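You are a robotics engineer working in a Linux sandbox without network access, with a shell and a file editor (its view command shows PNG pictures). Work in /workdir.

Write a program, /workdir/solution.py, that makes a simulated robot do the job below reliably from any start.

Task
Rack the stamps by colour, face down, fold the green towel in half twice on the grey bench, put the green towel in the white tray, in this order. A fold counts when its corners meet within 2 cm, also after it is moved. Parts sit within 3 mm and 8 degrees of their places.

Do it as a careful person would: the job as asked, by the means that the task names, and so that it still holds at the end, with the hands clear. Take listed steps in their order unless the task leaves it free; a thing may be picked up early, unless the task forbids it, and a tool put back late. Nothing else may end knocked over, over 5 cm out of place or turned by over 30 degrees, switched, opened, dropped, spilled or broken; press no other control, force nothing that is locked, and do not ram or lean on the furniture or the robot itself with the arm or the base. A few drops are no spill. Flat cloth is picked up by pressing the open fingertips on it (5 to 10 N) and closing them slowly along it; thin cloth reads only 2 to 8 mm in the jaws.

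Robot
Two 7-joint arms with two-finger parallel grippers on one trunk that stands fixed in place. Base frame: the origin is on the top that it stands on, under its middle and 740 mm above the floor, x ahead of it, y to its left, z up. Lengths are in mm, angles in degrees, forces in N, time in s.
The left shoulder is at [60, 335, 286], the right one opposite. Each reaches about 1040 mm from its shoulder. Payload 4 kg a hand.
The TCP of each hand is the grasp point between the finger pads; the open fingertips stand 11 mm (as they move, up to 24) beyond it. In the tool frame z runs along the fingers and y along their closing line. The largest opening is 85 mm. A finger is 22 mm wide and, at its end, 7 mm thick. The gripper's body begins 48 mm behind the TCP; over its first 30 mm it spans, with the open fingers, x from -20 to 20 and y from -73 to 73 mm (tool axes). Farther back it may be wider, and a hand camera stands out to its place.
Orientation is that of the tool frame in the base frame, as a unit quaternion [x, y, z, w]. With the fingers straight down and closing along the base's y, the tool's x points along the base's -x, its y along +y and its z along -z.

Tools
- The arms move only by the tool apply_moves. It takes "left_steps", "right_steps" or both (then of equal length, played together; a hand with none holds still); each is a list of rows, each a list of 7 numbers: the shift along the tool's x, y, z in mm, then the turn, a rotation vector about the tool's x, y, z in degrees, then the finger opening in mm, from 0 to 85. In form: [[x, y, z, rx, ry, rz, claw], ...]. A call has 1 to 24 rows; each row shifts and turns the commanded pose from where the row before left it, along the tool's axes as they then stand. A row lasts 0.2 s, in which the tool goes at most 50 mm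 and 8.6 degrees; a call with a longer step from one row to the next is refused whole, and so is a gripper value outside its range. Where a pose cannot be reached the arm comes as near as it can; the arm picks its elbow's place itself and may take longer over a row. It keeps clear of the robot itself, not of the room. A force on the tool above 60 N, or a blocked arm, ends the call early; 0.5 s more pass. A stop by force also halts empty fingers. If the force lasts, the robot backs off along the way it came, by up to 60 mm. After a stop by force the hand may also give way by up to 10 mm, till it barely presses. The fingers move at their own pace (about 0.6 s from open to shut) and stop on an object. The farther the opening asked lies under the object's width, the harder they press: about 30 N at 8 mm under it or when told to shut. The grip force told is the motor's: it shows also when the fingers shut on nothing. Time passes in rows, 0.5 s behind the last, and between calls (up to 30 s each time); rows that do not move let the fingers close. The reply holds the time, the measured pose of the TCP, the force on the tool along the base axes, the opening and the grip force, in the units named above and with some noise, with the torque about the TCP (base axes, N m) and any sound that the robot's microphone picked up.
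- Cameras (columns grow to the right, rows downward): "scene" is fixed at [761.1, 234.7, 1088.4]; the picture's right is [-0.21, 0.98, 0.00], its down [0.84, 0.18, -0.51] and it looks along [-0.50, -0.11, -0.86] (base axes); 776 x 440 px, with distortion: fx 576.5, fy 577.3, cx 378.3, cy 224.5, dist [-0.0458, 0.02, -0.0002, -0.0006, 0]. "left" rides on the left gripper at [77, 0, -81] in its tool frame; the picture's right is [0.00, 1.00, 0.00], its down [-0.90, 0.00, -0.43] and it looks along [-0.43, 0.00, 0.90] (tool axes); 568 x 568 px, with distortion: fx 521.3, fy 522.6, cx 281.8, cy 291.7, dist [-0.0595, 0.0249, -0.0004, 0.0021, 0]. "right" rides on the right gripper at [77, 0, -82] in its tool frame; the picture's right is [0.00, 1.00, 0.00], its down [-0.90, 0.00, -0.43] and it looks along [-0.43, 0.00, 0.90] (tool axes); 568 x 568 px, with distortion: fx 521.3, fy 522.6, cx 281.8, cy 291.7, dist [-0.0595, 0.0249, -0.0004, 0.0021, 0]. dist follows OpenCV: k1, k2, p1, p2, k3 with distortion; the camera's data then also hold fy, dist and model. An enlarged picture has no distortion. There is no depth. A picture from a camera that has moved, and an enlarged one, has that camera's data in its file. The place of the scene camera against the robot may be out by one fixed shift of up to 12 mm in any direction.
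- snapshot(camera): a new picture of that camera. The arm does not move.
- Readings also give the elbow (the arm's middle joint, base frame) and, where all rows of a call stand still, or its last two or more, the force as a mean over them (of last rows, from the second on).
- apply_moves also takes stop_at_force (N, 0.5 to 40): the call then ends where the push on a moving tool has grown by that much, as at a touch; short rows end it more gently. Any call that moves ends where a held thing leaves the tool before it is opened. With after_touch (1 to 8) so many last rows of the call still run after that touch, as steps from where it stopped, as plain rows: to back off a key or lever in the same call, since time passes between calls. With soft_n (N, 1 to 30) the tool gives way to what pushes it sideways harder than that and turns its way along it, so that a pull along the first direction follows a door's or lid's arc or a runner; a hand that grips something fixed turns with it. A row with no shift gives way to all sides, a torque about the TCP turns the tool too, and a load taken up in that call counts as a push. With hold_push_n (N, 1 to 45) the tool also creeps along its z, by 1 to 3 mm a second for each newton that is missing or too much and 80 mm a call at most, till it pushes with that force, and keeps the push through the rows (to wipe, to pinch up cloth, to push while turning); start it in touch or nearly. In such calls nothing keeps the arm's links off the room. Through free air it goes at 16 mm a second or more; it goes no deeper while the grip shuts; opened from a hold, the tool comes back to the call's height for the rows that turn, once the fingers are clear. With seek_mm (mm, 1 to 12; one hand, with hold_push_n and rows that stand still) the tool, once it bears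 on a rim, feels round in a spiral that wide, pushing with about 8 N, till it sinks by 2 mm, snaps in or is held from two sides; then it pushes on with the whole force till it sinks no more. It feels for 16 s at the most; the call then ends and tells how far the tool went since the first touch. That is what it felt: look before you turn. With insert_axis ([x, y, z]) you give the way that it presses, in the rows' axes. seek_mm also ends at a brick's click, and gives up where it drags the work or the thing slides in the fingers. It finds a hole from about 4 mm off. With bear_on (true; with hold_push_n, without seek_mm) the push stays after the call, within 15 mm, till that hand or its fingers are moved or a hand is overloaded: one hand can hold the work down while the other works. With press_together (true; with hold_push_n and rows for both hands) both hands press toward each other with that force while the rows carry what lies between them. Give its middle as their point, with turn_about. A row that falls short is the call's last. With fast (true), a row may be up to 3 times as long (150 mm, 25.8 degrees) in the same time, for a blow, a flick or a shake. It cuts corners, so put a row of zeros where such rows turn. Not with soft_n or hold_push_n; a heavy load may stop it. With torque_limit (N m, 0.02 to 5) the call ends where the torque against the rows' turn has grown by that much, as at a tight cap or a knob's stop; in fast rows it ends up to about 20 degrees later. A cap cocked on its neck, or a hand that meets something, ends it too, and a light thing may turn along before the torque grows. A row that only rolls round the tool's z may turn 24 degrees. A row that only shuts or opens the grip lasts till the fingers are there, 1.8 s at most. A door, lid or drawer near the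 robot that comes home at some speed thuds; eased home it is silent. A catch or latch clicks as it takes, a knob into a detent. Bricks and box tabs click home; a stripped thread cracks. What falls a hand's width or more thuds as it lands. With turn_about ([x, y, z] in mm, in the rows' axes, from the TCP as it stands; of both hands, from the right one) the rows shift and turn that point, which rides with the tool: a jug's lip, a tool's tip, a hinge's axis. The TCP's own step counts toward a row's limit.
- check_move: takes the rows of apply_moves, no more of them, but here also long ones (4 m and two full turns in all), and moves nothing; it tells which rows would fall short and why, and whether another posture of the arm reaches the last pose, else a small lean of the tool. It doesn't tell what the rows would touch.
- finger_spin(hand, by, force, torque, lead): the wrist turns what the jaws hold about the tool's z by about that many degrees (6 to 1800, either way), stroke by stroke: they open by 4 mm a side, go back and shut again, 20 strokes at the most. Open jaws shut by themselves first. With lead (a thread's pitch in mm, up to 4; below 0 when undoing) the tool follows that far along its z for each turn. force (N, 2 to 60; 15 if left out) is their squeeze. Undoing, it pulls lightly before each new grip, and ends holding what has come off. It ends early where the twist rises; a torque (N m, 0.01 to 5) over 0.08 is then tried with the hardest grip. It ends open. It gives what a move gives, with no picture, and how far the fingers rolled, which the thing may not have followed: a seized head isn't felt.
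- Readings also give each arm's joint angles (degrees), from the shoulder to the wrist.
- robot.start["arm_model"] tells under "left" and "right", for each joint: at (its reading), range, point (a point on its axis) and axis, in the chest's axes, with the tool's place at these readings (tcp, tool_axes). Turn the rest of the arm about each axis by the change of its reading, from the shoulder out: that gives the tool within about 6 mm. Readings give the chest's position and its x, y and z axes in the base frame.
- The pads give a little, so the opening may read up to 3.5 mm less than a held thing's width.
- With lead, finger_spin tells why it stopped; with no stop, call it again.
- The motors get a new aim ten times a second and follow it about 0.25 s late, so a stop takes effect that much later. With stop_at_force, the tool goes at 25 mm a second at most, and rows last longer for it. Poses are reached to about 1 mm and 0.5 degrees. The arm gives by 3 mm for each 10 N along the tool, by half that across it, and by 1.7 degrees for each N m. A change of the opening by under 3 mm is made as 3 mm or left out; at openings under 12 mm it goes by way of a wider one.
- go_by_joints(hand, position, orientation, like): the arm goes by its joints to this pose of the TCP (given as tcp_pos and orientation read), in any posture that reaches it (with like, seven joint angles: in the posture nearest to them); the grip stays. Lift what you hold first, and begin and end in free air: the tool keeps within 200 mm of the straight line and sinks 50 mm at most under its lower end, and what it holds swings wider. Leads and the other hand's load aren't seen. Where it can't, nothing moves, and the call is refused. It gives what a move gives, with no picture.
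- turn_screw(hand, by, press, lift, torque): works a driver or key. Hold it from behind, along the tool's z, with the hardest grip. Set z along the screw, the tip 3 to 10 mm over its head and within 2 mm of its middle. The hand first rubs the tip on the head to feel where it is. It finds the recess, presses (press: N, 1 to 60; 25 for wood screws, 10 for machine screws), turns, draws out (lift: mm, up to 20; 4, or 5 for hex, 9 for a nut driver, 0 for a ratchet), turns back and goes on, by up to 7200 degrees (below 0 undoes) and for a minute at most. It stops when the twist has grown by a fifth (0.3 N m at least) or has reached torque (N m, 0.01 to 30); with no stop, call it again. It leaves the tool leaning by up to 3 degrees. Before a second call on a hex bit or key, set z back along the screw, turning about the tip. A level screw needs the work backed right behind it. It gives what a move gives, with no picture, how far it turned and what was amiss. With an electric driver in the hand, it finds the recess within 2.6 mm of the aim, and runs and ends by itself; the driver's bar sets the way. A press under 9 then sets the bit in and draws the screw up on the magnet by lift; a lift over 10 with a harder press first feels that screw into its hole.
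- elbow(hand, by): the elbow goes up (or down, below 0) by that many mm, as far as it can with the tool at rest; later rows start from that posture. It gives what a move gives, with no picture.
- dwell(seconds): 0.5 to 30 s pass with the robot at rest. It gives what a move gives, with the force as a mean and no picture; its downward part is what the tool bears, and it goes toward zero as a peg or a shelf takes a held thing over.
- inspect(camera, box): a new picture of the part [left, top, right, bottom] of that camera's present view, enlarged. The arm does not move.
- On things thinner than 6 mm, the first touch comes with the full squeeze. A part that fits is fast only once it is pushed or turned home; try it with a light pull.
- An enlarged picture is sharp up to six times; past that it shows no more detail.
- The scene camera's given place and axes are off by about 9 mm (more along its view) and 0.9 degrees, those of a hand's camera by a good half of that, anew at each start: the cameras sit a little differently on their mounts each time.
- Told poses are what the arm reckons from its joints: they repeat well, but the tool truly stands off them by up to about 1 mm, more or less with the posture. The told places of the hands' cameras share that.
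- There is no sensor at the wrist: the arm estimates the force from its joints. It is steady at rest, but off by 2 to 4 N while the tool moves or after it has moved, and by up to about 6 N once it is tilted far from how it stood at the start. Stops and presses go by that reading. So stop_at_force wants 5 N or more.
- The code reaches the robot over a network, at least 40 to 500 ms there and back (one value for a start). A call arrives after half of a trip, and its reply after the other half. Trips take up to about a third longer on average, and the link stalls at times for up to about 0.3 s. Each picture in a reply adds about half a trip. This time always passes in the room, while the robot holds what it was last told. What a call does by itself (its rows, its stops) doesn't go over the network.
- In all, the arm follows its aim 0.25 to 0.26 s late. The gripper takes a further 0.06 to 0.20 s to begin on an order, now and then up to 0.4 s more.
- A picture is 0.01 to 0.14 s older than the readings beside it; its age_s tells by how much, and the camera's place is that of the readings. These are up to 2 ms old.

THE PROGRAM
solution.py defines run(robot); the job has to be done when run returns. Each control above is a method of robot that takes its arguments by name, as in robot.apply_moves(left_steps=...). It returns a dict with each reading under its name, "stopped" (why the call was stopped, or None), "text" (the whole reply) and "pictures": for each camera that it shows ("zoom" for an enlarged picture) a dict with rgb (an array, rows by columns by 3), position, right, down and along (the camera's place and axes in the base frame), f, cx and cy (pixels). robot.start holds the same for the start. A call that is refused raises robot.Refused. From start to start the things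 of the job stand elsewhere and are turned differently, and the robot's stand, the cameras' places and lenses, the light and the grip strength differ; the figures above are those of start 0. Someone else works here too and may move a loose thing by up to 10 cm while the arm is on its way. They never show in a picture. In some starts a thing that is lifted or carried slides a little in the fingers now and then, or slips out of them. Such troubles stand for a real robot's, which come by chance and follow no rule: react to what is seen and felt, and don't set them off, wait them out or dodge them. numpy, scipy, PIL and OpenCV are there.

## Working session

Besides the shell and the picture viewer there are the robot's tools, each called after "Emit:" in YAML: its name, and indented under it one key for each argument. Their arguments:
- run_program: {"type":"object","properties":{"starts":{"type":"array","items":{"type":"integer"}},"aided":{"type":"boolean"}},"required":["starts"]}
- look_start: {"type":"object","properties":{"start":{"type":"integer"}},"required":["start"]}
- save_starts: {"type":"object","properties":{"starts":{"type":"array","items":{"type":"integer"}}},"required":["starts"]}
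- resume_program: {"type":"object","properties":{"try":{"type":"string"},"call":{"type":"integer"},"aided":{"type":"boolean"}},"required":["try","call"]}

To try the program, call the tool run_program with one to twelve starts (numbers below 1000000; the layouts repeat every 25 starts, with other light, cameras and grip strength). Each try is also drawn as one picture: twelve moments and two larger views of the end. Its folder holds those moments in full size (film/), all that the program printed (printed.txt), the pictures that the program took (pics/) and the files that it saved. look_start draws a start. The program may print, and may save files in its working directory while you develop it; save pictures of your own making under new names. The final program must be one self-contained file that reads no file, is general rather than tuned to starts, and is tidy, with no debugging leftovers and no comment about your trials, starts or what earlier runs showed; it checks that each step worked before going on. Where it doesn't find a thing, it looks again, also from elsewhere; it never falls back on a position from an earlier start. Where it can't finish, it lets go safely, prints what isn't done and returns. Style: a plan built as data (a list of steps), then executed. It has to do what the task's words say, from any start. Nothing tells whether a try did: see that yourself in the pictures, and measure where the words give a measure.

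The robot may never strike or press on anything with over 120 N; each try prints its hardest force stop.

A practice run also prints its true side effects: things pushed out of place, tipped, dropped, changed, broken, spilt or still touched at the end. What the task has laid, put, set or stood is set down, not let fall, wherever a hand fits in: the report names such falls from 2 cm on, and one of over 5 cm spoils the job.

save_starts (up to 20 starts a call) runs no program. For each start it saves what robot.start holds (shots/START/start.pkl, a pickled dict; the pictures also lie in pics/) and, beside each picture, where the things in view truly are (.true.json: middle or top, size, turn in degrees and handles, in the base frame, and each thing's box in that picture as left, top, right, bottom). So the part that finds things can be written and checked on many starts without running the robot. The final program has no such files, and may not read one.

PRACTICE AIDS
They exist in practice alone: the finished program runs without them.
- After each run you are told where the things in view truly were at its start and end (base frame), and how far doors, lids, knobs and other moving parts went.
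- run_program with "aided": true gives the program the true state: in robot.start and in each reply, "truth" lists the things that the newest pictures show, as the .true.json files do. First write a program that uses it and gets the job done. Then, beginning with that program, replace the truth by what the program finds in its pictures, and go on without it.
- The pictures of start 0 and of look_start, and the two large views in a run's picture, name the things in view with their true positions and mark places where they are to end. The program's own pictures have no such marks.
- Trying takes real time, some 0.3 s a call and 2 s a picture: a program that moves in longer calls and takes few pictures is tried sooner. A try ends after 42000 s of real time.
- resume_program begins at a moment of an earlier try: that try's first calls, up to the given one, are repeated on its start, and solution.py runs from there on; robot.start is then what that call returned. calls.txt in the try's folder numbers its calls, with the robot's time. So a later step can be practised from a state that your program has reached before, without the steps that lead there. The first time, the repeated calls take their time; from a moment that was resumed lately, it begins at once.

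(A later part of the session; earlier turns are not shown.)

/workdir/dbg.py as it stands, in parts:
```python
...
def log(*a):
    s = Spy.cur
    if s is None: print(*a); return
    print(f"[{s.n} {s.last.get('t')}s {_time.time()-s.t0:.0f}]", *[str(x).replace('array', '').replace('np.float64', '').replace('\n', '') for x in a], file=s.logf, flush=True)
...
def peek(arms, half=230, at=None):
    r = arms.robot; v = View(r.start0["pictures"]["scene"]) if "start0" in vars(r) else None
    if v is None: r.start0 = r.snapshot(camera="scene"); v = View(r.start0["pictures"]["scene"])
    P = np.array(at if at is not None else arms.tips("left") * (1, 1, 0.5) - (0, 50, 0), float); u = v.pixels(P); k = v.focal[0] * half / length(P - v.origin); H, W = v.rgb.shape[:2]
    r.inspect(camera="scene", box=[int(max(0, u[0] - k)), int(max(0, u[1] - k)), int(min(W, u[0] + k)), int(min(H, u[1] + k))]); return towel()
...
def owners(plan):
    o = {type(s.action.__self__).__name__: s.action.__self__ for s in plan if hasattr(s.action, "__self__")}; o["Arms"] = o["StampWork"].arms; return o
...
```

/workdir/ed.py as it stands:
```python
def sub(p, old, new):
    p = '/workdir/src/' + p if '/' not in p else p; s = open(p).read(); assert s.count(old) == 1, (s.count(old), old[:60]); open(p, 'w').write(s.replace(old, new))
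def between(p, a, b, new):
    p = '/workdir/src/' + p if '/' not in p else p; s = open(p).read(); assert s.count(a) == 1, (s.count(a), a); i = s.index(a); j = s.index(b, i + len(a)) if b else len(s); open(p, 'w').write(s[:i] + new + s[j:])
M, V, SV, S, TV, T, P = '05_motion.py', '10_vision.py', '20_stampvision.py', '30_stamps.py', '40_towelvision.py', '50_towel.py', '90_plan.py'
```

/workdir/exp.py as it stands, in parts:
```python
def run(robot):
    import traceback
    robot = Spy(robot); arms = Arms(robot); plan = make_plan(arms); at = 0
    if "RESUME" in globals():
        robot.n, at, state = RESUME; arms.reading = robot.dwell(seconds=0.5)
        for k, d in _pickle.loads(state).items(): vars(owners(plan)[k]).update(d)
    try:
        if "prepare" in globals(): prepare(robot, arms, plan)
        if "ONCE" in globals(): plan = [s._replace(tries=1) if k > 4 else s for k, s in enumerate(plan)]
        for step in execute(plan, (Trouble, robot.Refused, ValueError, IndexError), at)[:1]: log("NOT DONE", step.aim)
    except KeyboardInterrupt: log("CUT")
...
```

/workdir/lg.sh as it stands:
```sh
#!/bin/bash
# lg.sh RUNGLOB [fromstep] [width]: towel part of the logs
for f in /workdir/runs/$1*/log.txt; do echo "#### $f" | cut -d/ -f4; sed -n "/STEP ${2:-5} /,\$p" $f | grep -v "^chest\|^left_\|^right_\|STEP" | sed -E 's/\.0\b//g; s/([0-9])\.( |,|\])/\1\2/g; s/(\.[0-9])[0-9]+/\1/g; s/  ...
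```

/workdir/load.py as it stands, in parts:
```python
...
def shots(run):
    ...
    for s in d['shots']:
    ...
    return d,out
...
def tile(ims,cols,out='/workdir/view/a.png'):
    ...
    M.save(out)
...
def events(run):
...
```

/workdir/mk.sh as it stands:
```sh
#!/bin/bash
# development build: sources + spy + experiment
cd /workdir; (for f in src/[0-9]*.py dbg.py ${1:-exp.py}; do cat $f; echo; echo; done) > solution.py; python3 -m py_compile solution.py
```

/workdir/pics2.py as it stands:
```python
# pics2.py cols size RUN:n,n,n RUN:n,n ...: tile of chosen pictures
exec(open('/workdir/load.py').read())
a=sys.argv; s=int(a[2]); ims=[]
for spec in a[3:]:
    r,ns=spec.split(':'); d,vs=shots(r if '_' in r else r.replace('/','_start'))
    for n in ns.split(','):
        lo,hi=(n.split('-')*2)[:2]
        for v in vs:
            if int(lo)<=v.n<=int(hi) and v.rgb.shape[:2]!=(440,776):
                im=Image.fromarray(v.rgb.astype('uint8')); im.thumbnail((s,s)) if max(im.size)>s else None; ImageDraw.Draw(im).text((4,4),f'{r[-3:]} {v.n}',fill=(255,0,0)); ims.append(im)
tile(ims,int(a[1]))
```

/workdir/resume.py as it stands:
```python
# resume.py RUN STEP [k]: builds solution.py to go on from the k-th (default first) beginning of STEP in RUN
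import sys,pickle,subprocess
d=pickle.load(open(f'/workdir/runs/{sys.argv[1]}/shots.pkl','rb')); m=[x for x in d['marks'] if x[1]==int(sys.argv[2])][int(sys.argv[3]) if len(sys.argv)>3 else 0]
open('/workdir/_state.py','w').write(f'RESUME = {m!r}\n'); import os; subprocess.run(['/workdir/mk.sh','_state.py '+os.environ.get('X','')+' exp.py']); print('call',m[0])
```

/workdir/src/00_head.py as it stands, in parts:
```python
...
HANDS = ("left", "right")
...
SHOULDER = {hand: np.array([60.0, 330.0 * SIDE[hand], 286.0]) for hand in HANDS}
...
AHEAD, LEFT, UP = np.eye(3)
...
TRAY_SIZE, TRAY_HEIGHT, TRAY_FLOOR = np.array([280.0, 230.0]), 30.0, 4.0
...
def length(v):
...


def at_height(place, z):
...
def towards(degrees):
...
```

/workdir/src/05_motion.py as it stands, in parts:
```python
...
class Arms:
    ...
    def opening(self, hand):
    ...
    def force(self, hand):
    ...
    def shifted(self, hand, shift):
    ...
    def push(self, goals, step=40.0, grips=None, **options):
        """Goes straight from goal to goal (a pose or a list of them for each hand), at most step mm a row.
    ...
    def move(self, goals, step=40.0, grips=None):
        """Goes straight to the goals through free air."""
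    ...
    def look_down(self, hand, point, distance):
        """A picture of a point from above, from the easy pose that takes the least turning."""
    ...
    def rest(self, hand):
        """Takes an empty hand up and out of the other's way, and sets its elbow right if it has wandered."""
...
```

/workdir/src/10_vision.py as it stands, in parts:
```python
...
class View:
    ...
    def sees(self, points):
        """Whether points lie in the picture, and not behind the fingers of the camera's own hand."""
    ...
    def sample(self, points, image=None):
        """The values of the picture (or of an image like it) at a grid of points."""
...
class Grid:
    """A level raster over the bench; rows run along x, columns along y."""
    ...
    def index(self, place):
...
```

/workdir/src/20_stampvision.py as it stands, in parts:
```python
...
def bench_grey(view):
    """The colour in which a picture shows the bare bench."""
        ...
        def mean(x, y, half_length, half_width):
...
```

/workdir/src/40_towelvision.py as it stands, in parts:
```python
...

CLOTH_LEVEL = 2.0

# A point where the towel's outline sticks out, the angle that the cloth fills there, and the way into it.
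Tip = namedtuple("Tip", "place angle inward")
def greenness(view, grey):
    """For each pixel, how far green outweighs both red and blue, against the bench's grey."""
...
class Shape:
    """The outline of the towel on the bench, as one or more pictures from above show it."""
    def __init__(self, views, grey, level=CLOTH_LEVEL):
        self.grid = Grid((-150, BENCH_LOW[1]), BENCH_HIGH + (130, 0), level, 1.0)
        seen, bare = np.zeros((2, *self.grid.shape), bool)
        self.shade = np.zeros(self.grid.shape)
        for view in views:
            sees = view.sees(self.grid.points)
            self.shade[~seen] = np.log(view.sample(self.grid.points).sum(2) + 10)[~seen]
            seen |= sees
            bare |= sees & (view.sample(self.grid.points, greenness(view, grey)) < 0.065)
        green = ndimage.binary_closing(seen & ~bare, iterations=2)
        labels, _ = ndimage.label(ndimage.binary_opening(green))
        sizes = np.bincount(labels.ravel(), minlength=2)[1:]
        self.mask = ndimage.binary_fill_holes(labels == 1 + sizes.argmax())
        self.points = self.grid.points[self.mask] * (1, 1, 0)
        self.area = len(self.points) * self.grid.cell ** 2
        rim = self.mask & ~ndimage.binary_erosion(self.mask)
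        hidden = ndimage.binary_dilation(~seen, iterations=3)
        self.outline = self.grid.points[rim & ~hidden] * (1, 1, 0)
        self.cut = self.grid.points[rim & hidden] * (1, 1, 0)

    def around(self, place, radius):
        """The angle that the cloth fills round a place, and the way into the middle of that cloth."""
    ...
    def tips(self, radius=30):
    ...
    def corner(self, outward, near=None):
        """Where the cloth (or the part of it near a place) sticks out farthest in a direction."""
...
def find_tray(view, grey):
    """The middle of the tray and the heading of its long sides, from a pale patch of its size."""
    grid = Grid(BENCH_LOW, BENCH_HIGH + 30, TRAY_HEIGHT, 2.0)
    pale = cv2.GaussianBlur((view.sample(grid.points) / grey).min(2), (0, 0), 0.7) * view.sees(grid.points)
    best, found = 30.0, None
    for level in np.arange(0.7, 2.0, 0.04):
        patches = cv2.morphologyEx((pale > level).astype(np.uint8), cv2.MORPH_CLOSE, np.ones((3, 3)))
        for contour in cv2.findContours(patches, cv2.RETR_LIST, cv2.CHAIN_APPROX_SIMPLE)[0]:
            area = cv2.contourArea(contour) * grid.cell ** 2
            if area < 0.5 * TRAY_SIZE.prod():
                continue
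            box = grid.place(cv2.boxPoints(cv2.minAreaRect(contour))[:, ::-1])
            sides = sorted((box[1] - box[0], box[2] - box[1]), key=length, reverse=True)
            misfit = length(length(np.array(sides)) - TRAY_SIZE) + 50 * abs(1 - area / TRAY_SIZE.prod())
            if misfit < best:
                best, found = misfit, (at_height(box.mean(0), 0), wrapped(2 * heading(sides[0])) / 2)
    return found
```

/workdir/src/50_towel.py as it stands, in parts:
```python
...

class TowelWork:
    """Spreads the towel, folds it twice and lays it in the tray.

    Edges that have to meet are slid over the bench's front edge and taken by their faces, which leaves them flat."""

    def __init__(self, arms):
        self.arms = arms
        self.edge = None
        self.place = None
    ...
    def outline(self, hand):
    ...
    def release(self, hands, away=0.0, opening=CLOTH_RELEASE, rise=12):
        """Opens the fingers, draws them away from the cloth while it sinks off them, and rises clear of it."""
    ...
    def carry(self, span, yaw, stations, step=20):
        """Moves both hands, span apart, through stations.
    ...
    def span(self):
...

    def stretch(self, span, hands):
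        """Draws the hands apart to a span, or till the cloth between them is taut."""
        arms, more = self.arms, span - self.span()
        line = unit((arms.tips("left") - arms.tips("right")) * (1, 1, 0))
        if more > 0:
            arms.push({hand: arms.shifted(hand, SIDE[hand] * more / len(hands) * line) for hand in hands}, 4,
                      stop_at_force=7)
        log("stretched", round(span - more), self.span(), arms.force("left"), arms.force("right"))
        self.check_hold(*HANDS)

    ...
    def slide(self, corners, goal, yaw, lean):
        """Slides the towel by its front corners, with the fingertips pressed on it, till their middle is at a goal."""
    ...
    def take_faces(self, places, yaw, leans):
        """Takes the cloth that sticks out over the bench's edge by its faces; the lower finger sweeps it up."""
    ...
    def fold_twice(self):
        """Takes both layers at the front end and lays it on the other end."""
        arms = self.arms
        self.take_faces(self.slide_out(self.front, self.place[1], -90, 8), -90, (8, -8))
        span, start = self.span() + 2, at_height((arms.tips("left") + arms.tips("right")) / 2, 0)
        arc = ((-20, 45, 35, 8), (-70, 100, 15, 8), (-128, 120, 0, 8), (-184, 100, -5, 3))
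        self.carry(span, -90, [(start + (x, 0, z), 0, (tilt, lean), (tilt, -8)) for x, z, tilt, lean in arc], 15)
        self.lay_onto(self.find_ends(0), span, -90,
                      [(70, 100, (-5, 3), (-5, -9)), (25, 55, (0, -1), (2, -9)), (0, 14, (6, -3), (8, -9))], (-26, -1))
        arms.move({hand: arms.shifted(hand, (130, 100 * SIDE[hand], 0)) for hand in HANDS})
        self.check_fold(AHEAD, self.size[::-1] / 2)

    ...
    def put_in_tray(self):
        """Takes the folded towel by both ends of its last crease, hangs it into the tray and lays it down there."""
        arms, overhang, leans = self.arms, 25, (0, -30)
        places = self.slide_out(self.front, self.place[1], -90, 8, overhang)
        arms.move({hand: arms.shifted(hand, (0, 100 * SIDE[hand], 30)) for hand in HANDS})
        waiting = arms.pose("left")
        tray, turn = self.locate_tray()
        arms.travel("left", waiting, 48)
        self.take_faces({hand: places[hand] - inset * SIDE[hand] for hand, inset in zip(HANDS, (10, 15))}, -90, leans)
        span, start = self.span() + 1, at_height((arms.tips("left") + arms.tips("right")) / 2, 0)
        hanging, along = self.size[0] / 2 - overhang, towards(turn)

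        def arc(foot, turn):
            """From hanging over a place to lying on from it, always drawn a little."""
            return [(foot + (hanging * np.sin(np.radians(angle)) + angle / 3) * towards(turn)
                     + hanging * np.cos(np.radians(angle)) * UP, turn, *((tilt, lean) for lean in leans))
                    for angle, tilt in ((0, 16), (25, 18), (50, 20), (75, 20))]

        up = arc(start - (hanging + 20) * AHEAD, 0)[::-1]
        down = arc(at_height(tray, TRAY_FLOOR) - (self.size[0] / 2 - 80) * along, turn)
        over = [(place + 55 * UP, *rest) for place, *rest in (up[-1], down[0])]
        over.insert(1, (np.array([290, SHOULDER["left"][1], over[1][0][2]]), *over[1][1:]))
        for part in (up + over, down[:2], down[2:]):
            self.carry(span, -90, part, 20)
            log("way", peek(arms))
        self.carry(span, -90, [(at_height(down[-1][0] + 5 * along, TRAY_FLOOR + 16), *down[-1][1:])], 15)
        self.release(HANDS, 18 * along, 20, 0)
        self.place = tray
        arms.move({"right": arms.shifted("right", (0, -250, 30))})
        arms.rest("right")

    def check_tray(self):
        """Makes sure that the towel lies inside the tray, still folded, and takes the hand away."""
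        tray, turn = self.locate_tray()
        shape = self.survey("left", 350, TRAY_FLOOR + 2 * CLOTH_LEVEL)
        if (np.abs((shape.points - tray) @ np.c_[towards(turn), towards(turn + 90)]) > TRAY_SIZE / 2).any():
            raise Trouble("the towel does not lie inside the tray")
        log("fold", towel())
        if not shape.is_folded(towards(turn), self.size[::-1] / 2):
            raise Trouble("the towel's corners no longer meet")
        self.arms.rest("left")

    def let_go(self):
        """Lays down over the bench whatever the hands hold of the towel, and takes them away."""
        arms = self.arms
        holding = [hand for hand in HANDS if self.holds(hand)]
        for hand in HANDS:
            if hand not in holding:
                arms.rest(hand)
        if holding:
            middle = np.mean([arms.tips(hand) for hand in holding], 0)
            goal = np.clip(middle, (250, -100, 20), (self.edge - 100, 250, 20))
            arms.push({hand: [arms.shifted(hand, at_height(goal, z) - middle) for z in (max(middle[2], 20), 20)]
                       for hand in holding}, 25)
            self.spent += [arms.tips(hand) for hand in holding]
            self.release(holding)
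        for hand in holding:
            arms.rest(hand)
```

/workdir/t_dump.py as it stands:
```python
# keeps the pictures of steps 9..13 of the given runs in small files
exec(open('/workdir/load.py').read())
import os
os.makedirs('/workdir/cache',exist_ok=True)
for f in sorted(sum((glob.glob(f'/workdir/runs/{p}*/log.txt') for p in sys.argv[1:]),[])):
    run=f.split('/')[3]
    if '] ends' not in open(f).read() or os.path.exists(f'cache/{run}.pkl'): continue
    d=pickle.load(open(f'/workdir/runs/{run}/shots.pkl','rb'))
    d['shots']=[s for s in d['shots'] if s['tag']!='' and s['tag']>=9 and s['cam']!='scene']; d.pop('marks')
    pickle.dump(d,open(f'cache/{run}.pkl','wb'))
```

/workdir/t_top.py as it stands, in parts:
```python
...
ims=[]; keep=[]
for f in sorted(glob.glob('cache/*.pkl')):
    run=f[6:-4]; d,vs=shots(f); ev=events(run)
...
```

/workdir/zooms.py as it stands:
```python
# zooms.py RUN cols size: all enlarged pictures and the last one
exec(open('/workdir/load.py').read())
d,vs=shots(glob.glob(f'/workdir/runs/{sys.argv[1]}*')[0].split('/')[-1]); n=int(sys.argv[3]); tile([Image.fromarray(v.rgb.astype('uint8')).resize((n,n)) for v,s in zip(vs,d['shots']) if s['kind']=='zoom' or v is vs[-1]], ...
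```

```bash
cd /workdir; ./lg.sh 048 12 | grep -v "press" | head -30; python3 zooms.py 048 4 400
```

```text
048_start159
483 [ease] left 4 5 [264 117 32] [40 30 0 140 -54 8 -78]
490 slid {'left': ([474 , 132.8, 0 ]), 'right': ([472 , -60.0, 0 ])} T[[327,133,1],[332,129,11],[327,131,8],[328,129,3]]
496 tray (([243, 518, 0]), 0) (([252, 511, 0]), 0)
497 elbow left [-16.7, 11.9, 15]
503 face [([2.4, 2.6, 3.7]), ([-0.6, -0.6, 5.4])]
503 hold [6.9, 8]
511 hold [6, 6.9]
513 way T[[191,612,61],[170,606,70],[177,611,61],[184,609,60]]
514 hold [6, 6.9]
515 way T[[214,609,5],[206,600,12],[206,607,5],[208,604,5]]
516 hold [6, 6.9]
517 way T[[227,608,5],[226,600,14],[221,606,10],[222,604,6]]
518 hold [6, 6.9]
520 [ease] right 4 5 [357 430 148] [57 74 0 16 -32 75 -149]
526 [wall] [277.9, -362, 643.9] [520.2, -210.2, 202.4]
529 [wall] [277.9, -361.9, 644.9] [520, -209.9, 202.6]
531 tray None None
532 [wall] [278, -362.1, 644.2] [520.1, -209.9, 202.6]
534 tray None None
535 [wall] [278.1, -361.1, 645.2] [520, -209.7, 202.6]
535 elbow left [-9.6, 8, 37.9]
536 [wall] [278, -361.9, 645] [520.1, -209.9, 202.7]
538 tray None None
539 [wall] [277.9, -362.1, 644.1] [520, -209.8, 202.5]
541 tray None None
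541 [ease] left 7 8 [203 449 364] [-29 1 0 101 6 103 -166]
542 [wall] [278, -361, 643.9] [520, -209.7, 202.5]
544 tray None None
544 [ease] left 0 8 [248 455 363] [-25 5 0 96 6 103 -164]
```

View /workdir/view/a.png

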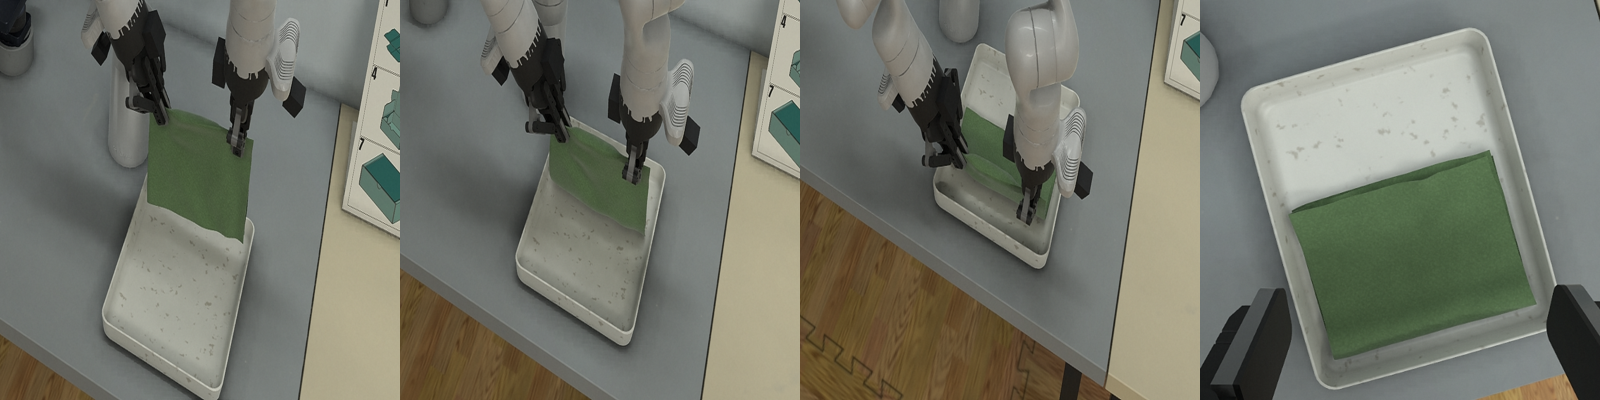

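```bash
cd /workdir; cat > /tmp/e.py <<'E'
exec(open('/workdir/ed.py').read())
between(T,'        span, start = self.span() + 1, at_height','    def check_tray','''        hanging, along = self.size[0] / 2 - overhang, towards(turn)

        def arc(foot, turn):
            """From hanging over a place to lying on from it, always drawn a little."""
            way = [(0, hanging + 55)] + [(hanging * towards(angle)[1] + angle / 3, hanging * towards(angle)[0])
                                         for angle in (0, 25, 50, 75, 82)]
            return [(foot + ahead * towards(turn) + z * UP, turn, *((18, lean) for lean in leans)) for ahead, z in way]

        up = arc(at_height(self.middle(), 0) - (hanging + 20) * AHEAD, 0)[::-1]
        down = arc(at_height(tray, TRAY_FLOOR) - (self.size[0] / 2 - 75) * along, turn)
        past_shoulder = (at_height(SHOULDER["left"] + 230 * AHEAD, down[0][0][2]), *down[0][1:])
        self.carry(self.span() + 1, -90, [*up, past_shoulder, *down], 20)
        self.release(HANDS, 18 * along, 20, 0)
        self.place = tray
        arms.move({"right": arms.shifted("right", (0, -400, 30))})
        arms.rest("right")

''')
sub(T,'    def stretch(self','''    def middle(self, hands=HANDS):
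        return np.mean([self.arms.tips(hand) for hand in hands], 0)

    def stretch(self''')
sub(T,'at_height((arms.tips("left") + arms.tips("right")) / 2, 0)','at_height(self.middle(), 0)')
sub(T,'middle = np.mean([arms.tips(hand) for hand in holding], 0)','middle = self.middle(holding)')
sub(TV,'''    best, found = 30.0, None
''','''    covered = (view.sample(grid.points, greenness(view, grey)) > GREEN) & view.sees(grid.points)
    best, found = 30.0, None
''')
sub(TV,'cv2.morphologyEx((pale > level).astype(np.uint8)','cv2.morphologyEx(((pale > level) | covered).astype(np.uint8)')
sub(TV,'< 0.065)','< GREEN)')
sub(TV,'CLOTH_LEVEL = 2.0\n','CLOTH_LEVEL = 2.0\nGREEN = 0.065\n')
E
python3 /tmp/e.py; python3 - <<'E'
exec(open('/workdir/load.py').read())
d,vs=shots('048_start159')
print([(v.n,v.cam[0],(lambda t: t and np.r_[t[0][:2],t[1]].round().tolist())(find_tray(v,d['grey']['left'] if v.cam=='left' else bench_grey(v)))) for v,s in zip(vs,d['shots']) if s['kind'] in('left','scene') and v.n>490][:9])
ims=[]
for r,n in (('045_start149',344),('045_start157',391),('045_start161',368),('045_start168',399),('040_start134',364)):
    d,vs=shots(r); Z=[v for v,s in zip(vs,d['shots']) if s['kind']=='zoom' and s['tag'] in(7,8) and v.n<=n][-3:]+[[v for v in vs if v.n<=n][-1]]
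    ims+=[Image.fromarray((v.rgb*1.25).clip(0,255).astype('uint8')).resize((300,300)) for v in Z]
tile([ims[4*j+i] for i in range(4) for j in range(5)],5)
E
```

```text
[(493, 's', [243.0, 518.0, 0.0]), (496, 'l', [252.0, 511.0, 0.0]), (512, 's', [82.0, 509.0, 15.0]), (528, 's', [245.0, 518.0, 0.0]), (531, 'l', [252.0, 511.0, 0.0]), (534, 'l', None), (538, 'l', [253.0, 509.0, 0.0]), (541, 'l', [245.0, 510.0, 0.0]), (544, 'l', [251.0, 511.0, 1.0])]
```

View /workdir/view/a.png

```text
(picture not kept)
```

```bash
cd /workdir && cat > spr.py <<'E'
# spr.py RUN..: outcome of every short-side attempt by keeper
import glob,re,sys,collections
R=collections.defaultdict(list)
for f in sorted(sum((glob.glob(f'/workdir/runs/{p}*/log.txt') for p in sys.argv[1:]),[])):
    cyc=0; cur=None
    for l in open(f):
        if 'STEP 5 ' in l: cyc+=1; cur=None
        m=re.search(r'\] triangle (\w+) \[.*?\] ([\d.]+)',l)
        if m: cur=[m.group(1),float(m.group(2)),0,'',0]
        if not cur: continue
        if '] pinch' in l: cur[2]+=1
        if 'changed by as much' in l: cur[3]='F'
        m=re.search(r'stretched (\d+) ([\d.]+)',l)
        if m: cur[4]=float(m.group(2))
        m=re.search(r'\] hem \[\(?([\d.]+)',l)
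        if m: R[cur[0],min(cyc,2) if '047' not in f else 2].append(f'{f[-11:-8]}:d{cur[1]:.0f} p{cur[2]} s{cur[4]:.0f}{cur[3]} ->{float(m.group(1)):.1f}'); cur=None
for k in sorted(R): print(k,sum(float(x.split('>')[1])<1 for x in R[k]),'of',len(R[k]),'; '.join(R[k]))
E
python3 spr.py 039 040 045 047
```

```text
('left', 1) 14 of 16 112:d264 p1 s242 ->0.2; 114:d257 p1 s234 ->0.3; 121:d267 p1 s244 ->0.2; 125:d216 p1 s200F ->0.9; 129:d245 p1 s235 ->0.3; 137:d252 p1 s235 ->0.3; 140:d263 p1 s243 ->0.2; 144:d239 p1 s232 ->0.3; 147:d245 p1 s233 ->0.4; 150:d204 p1 s196F ->0.2; 151:d252 p1 s234 ->0.3; 157:d259 p2 s235 ->2.4; 166:d262 p1 s241 ->0.5; 167:d262 p1 s243 ->0.3; 168:d256 p1 s238 ->2.5; 170:d263 p1 s243 ->0.4
('left', 2) 10 of 17 108:d261 p1 s240 ->0.4; 110:d245 p1 s234 ->0.3; 116:d219 p1 s216F ->0.7; 124:d254 p1 s238 ->0.3; 125:d270 p2 s240 ->0.9; 134:d264 p1 s243 ->0.5; 134:d252 p2 s234 ->1.3; 149:d224 p2 s208F ->1.5; 157:d217 p2 s200F ->6.0; 161:d269 p2 s245 ->0.4; 161:d231 p1 s234 ->3.4; 168:d252 p1 s235 ->1.0; 173:d233 p1 s219F ->0.5; 159:d231 p1 s220F ->0.4; 159:d271 p2 s244 ->1.5; 159:d239 p2 s225F ->0.9; 159:d194 p2 s189F ->1.2
('right', 1) 6 of 11 105:d254 p2 s237 ->0.7; 106:d258 p1 s238 ->0.5; 108:d250 p2 s231 ->1.8; 111:d253 p2 s234 ->2.0; 127:d243 p1 s234 ->0.6; 128:d229 p1 s230 ->0.9; 134:d262 p2 s235 ->2.0; 149:d230 p1 s234 ->1.7; 159:d264 p1 s242 ->0.6; 161:d244 p1 s234 ->2.0; 163:d235 p2 s234 ->0.6
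('right', 2) 7 of 12 100:d250 p1 s233 ->0.3; 111:d242 p1 s235 ->2.0; 112:d242 p1 s234 ->0.4; 112:d252 p1 s235 ->0.3; 124:d276 p2 s242 ->1.2; 124:d292 p1 s266 ->2.0; 132:d248 p1 s235 ->0.3; 134:d251 p1 s235 ->0.7; 149:d240 p1 s232 ->0.3; 157:d252 p1 s237 ->0.2; 161:d245 p1 s232 ->1.1; 161:d253 p2 s234 ->2.0
```

```bash
cd /workdir
cat > x2.py <<'E'
ONCE = 1
def prepare(robot, arms, plan):
    robot.n = 344
    t = owners(plan)["TowelWork"]; t.layers = 1
    corners = {"right": np.array([360., -128, 0]), "left": np.array([433., 155, 0])}
    def see(tag): log(tag, arms.opening("left"), arms.opening("right"), arms.force("left"), arms.force("right"), round(t.span()), peek(arms, 70, (450, -100, 0)))
    t.slide(corners, (t.edge + 30, 30), 90, 0)
    t.outline("right"); see("slid")
    t.take_faces({"left": 140, "right": -88}, 90, (0, 0)); see("held")
    for k in range(4):
        arms.push({"right": arms.shifted("right", (4, -12, 0))}, 4, stop_at_force=25); see("pulled")
    t.release(HANDS, 35 * AHEAD, 20, 0); see("free")
    arms.rest("left"); arms.look_down("right", (450, -100, 0), 250)
    raise KeyboardInterrupt
E
X="x2.py" python3 resume.py 045_start149 9
```

```text
call 340
```

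Emit:
resume_program:
  try: "045_start149"
  call: 344
  aided: true

```text
start 149: the program ran to its end; ended at 605 s after 25 calls; force stops 0; side effects: none; picture: runs/049_start149/film.png
truly, at the start (base frame, mm): red clay stamp middle [366.0, -119.0, 25.0], turned 41.0 degrees; orange clay stamp middle [272.0, -146.0, 25.0], turned 2.0 degrees; yellow clay stamp middle [309.0, -306.0, 25.0], turned -81.0 degrees; green clay stamp middle [302.0, -3.0, 25.0], turned 46.0 degrees; blue clay stamp middle [300.0, -52.0, 25.0], turned -25.0 degrees; purple clay stamp middle [295.0, -198.0, 25.0], turned 75.0 degrees; pink clay stamp middle [418.0, -270.0, 25.0], turned -2.0 degrees; white clay stamp middle [274.0, -262.0, 25.0], turned 127.0 degrees; black clay stamp middle [377.0, 13.0, 25.0], turned 84.0 degrees; green towel middle [166.0, 172.0, 19.0], its own corners [[289.0, 213.0, 3.0], [189.0, 203.0, 1.0], [58.0, 254.0, 13.0], [126.0, 107.0, 1.0]], 24% lying open; towel tray top [250.0, 510.0, 4.0], turned 90.0 degrees
truly, at the end (base frame, mm): red clay stamp middle [96.0, -214.0, 33.0], turned 161.0 degrees; orange clay stamp middle [96.0, -170.0, 33.0], turned 2.0 degrees; yellow clay stamp middle [97.0, -126.0, 33.0], turned -81.0 degrees; green clay stamp middle [140.0, -213.0, 33.0], turned 46.0 degrees; blue clay stamp middle [141.0, -169.0, 33.0], turned -25.0 degrees; purple clay stamp middle [141.0, -125.0, 33.0], turned 75.0 degrees; pink clay stamp middle [184.0, -213.0, 33.0], turned -92.0 degrees; white clay stamp middle [184.0, -169.0, 33.0], turned 127.0 degrees; black clay stamp middle [184.0, -125.0, 33.0], turned -6.0 degrees; green towel middle [368.0, 9.0, 3.0], its own corners [[389.0, -122.0, 8.0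], [351.0, 155.0, 2.0], [461.0, 154.0, -38.0], [451.0, -133.0, -40.0]], 45% lying open; towel tray top [250.0, 510.0, 4.0], turned 90.0 degrees; white tray middle [250.0, 510.0, 15.0], turned 90.0 degrees
```

```bash
cd /workdir; cut -c1-200 runs/049*/log.txt | grep -v "press" | head -20; python3 pics2.py 5 320 049/149:0-999
```

```text
[354 584.9s 30] slid 16.4 16.0 [ 0.5 -1.3 -0.7] [-0.8 -1.5 -0.2] 244 T[[368,-89,3],[338,174,2],[459,176,-25],[451,-106,-15]]
[357 592.5s 43] face [([-2.4,  0.5, 10.1]), ([-1.4, -2.5,  0.7])]
[357 592.5s 43] hold [2.0, 2.9]
[358 592.5s 44] held 2.0 2.9 [-2.4  0.5 10.1] [-1.4 -2.5  0.7] 227 T[[373,-88,3],[345,175,2],[451,176,1],[448,-110,3]]
[360 594.3s 52] pulled 2.0 2.3 [-1.5 -0.7  9.8] [-0.7  0.5 -0.4] 238 T[[377,-95,3],[346,174,2],[452,176,0],[452,-122,3]]
[362 596.1s 58] pulled 2.0 2.3 [-0.5 -4.3  8.4] [-1.4  6.  -0.2] 244 T[[378,-106,4],[347,171,2],[460,168,-2],[456,-131,3]]
[364 597.9s 66] pulled 2.0 2.3 [  0.4 -11.    7.3] [-1.5 14.  -0.1] 248 T[[382,-113,5],[349,164,2],[468,159,-3],[459,-139,4]]
[366 599.8s 74] pulled 2.0 2.3 [  0.5 -18.9   6. ] [-2.4 20.3 -0.2] 251 T[[389,-123,8],[349,156,2],[468,151,-2],[462,-147,3]]
[367 602.7s 83]   [ease] left 4 5 [502. 123.  22.] [ 16.  82.   0.  30. -16. 115.  74.]
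[367 602.7s 83]   [ease] right 4 5 [ 516. -120.   20.] [ 16.  88.   0.  18. -16. 122.  72.]
[368 605.3s 89] [502.6 139.2  18.2] [14.0, 82.8, -6.4, 30.6, -8.1, 114.8, 72.4] 
[368 605.3s 89] CRASH ecent call last):  File "solution.py", line 1716, in run    if "prepare" in globals(): prepare(robot, arms, plan)                               ~~~~~~~^^^^^^^^^^^^^^^^^^^  File "
```

View /workdir/view/a.png

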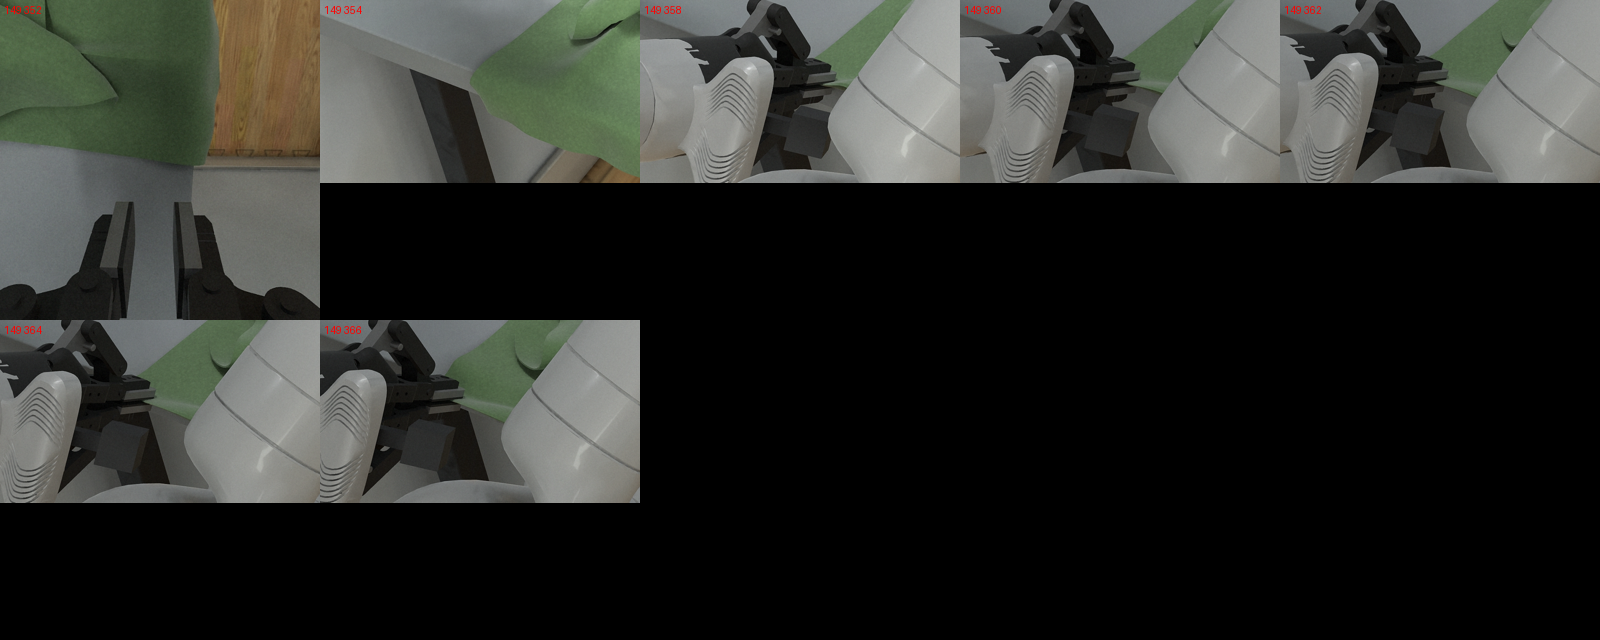

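```bash
cd /workdir
python3 t_dump.py 047; cat > t_bl.py <<'E'
exec(open('/workdir/load.py').read())
keep=[]
for f in sorted(glob.glob('cache/*.pkl')):
    run=f[6:-4]; d,vs=shots(f); ev=events(run)
    for k,e in enumerate(ev):
        if (e['kind']=='ends' and e['step']==10) or (e['kind']=='hem' and len(e['c'])==2):
            for h in HANDS:
                cam=h if e['kind']=='ends' else 'right'
                V=[v for v in vs if e['n']-(3 if e['kind']=='ends' else 8)<=v.n<=e['n'] and v.cam==cam]; T=e['T']; c=e['c'][h]; sh=Shape(V,d['grey'][cam])
                if e['kind']=='hem': c=sh.corner(-sh.around(c,30)[1],c)
                j=length(T-c).argmin(); a=[sh.around(c,r)[0] for r in (12,20,30,50)]
                if length(sh.cut-c).min(initial=99)<12: continue
                G=Grid(c-35,c+35,2,0.7); im=Image.fromarray((V[0].sample(G.points)*1.3).clip(0,255).astype('uint8')); D=ImageDraw.Draw(im)
                i=G.index(T[j]); D.ellipse([i[1]-1.5,i[0]-1.5,i[1]+1.5,i[0]+1.5],fill=(255,0,0))
                keep.append((run[-3:]+e['kind'][0]+h[0],a,T[j][2],im))
pickle.dump(keep,open('view/bl.pkl','wb'))
keep.sort(key=lambda x:x[1][1]); print(len(keep),np.percentile([k[1][1] for k in keep],[5,25,50,70,80]))
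for n,a,z,im in keep: D=ImageDraw.Draw(im); D.text((1,0),f'{n} z{z:.0f}',fill=(0,0,255)); D.text((1,88),' '.join(f'{x:.0f}' for x in a),fill=(0,0,255))
tile([k[3] for k in keep[-48:]],12)
E
python3 t_bl.py
```

```text
150 [ 78.78  90.53  95.11 101.13 104.74]
```

View /workdir/view/a.png

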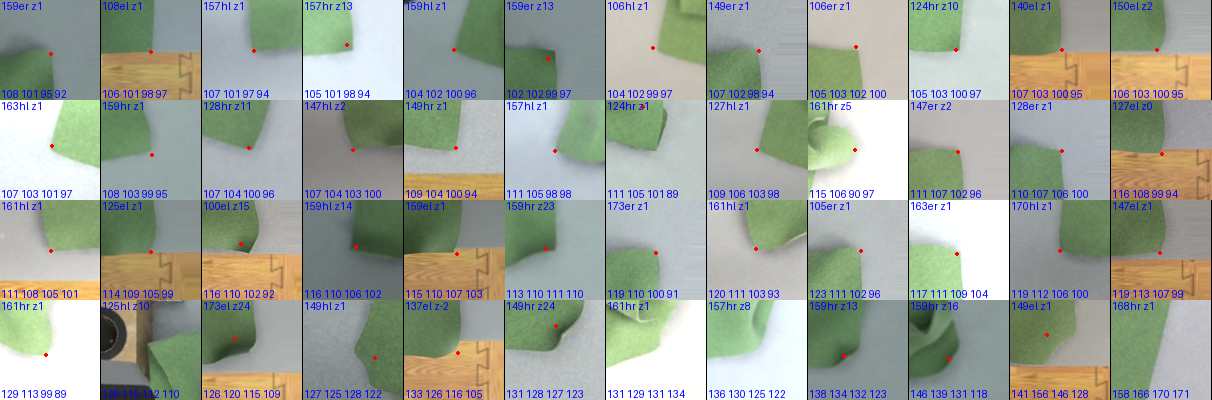

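```bash
cd /workdir && cat > t_top3.py <<'E'
exec(open('/workdir/load.py').read())
keep=pickle.load(open('view/top.pkl','rb')); R=[]
for run,step,sp,shade,mask,P in keep:
    inner=ndimage.binary_erosion(mask,iterations=5,border_value=1)
    gx,gy=(ndimage.gaussian_filter(shade,1.0,order=o) for o in ((1,0),(0,1)))
    sl=(np.abs(gx+gy)-np.abs(gx-gy))*inner
    run_=ndimage.median_filter(sl,footprint=np.eye(9)[::-1]); ii,jj=np.indices(mask.shape)
    R.append((run_[np.hypot(ii-60,jj-60)<40].max()*100,f'{run[-3:]}/{step}:d{sp:.0f}'))
R.sort(); print(np.median([r[0] for r in R])); print('; '.join(f'{s:.1f} {n}' for s,n in R[-22:]))
E
python3 t_top3.py
```

```text
1.3159414406467604
1.7 100/11:d10; 1.7 127/10:d9; 1.7 140/11:d17; 1.7 127/11:d16; 1.8 129/11:d10; 1.8 159/10:d9; 1.8 127/13:d15; 1.9 100/12:d11; 1.9 124/11:d17; 1.9 121/10:d3; 1.9 163/11:d15; 2.0 132/11:d13; 2.1 168/10:d11; 2.1 105/10:d12; 2.7 150/11:d14; 6.3 173/13:d28; 7.1 110/10:d5; 11.0 173/11:d26; 11.6 161/10:d18; 13.7 167/10:d28; 13.7 149/13:d38; 31.8 149/11:d37
```

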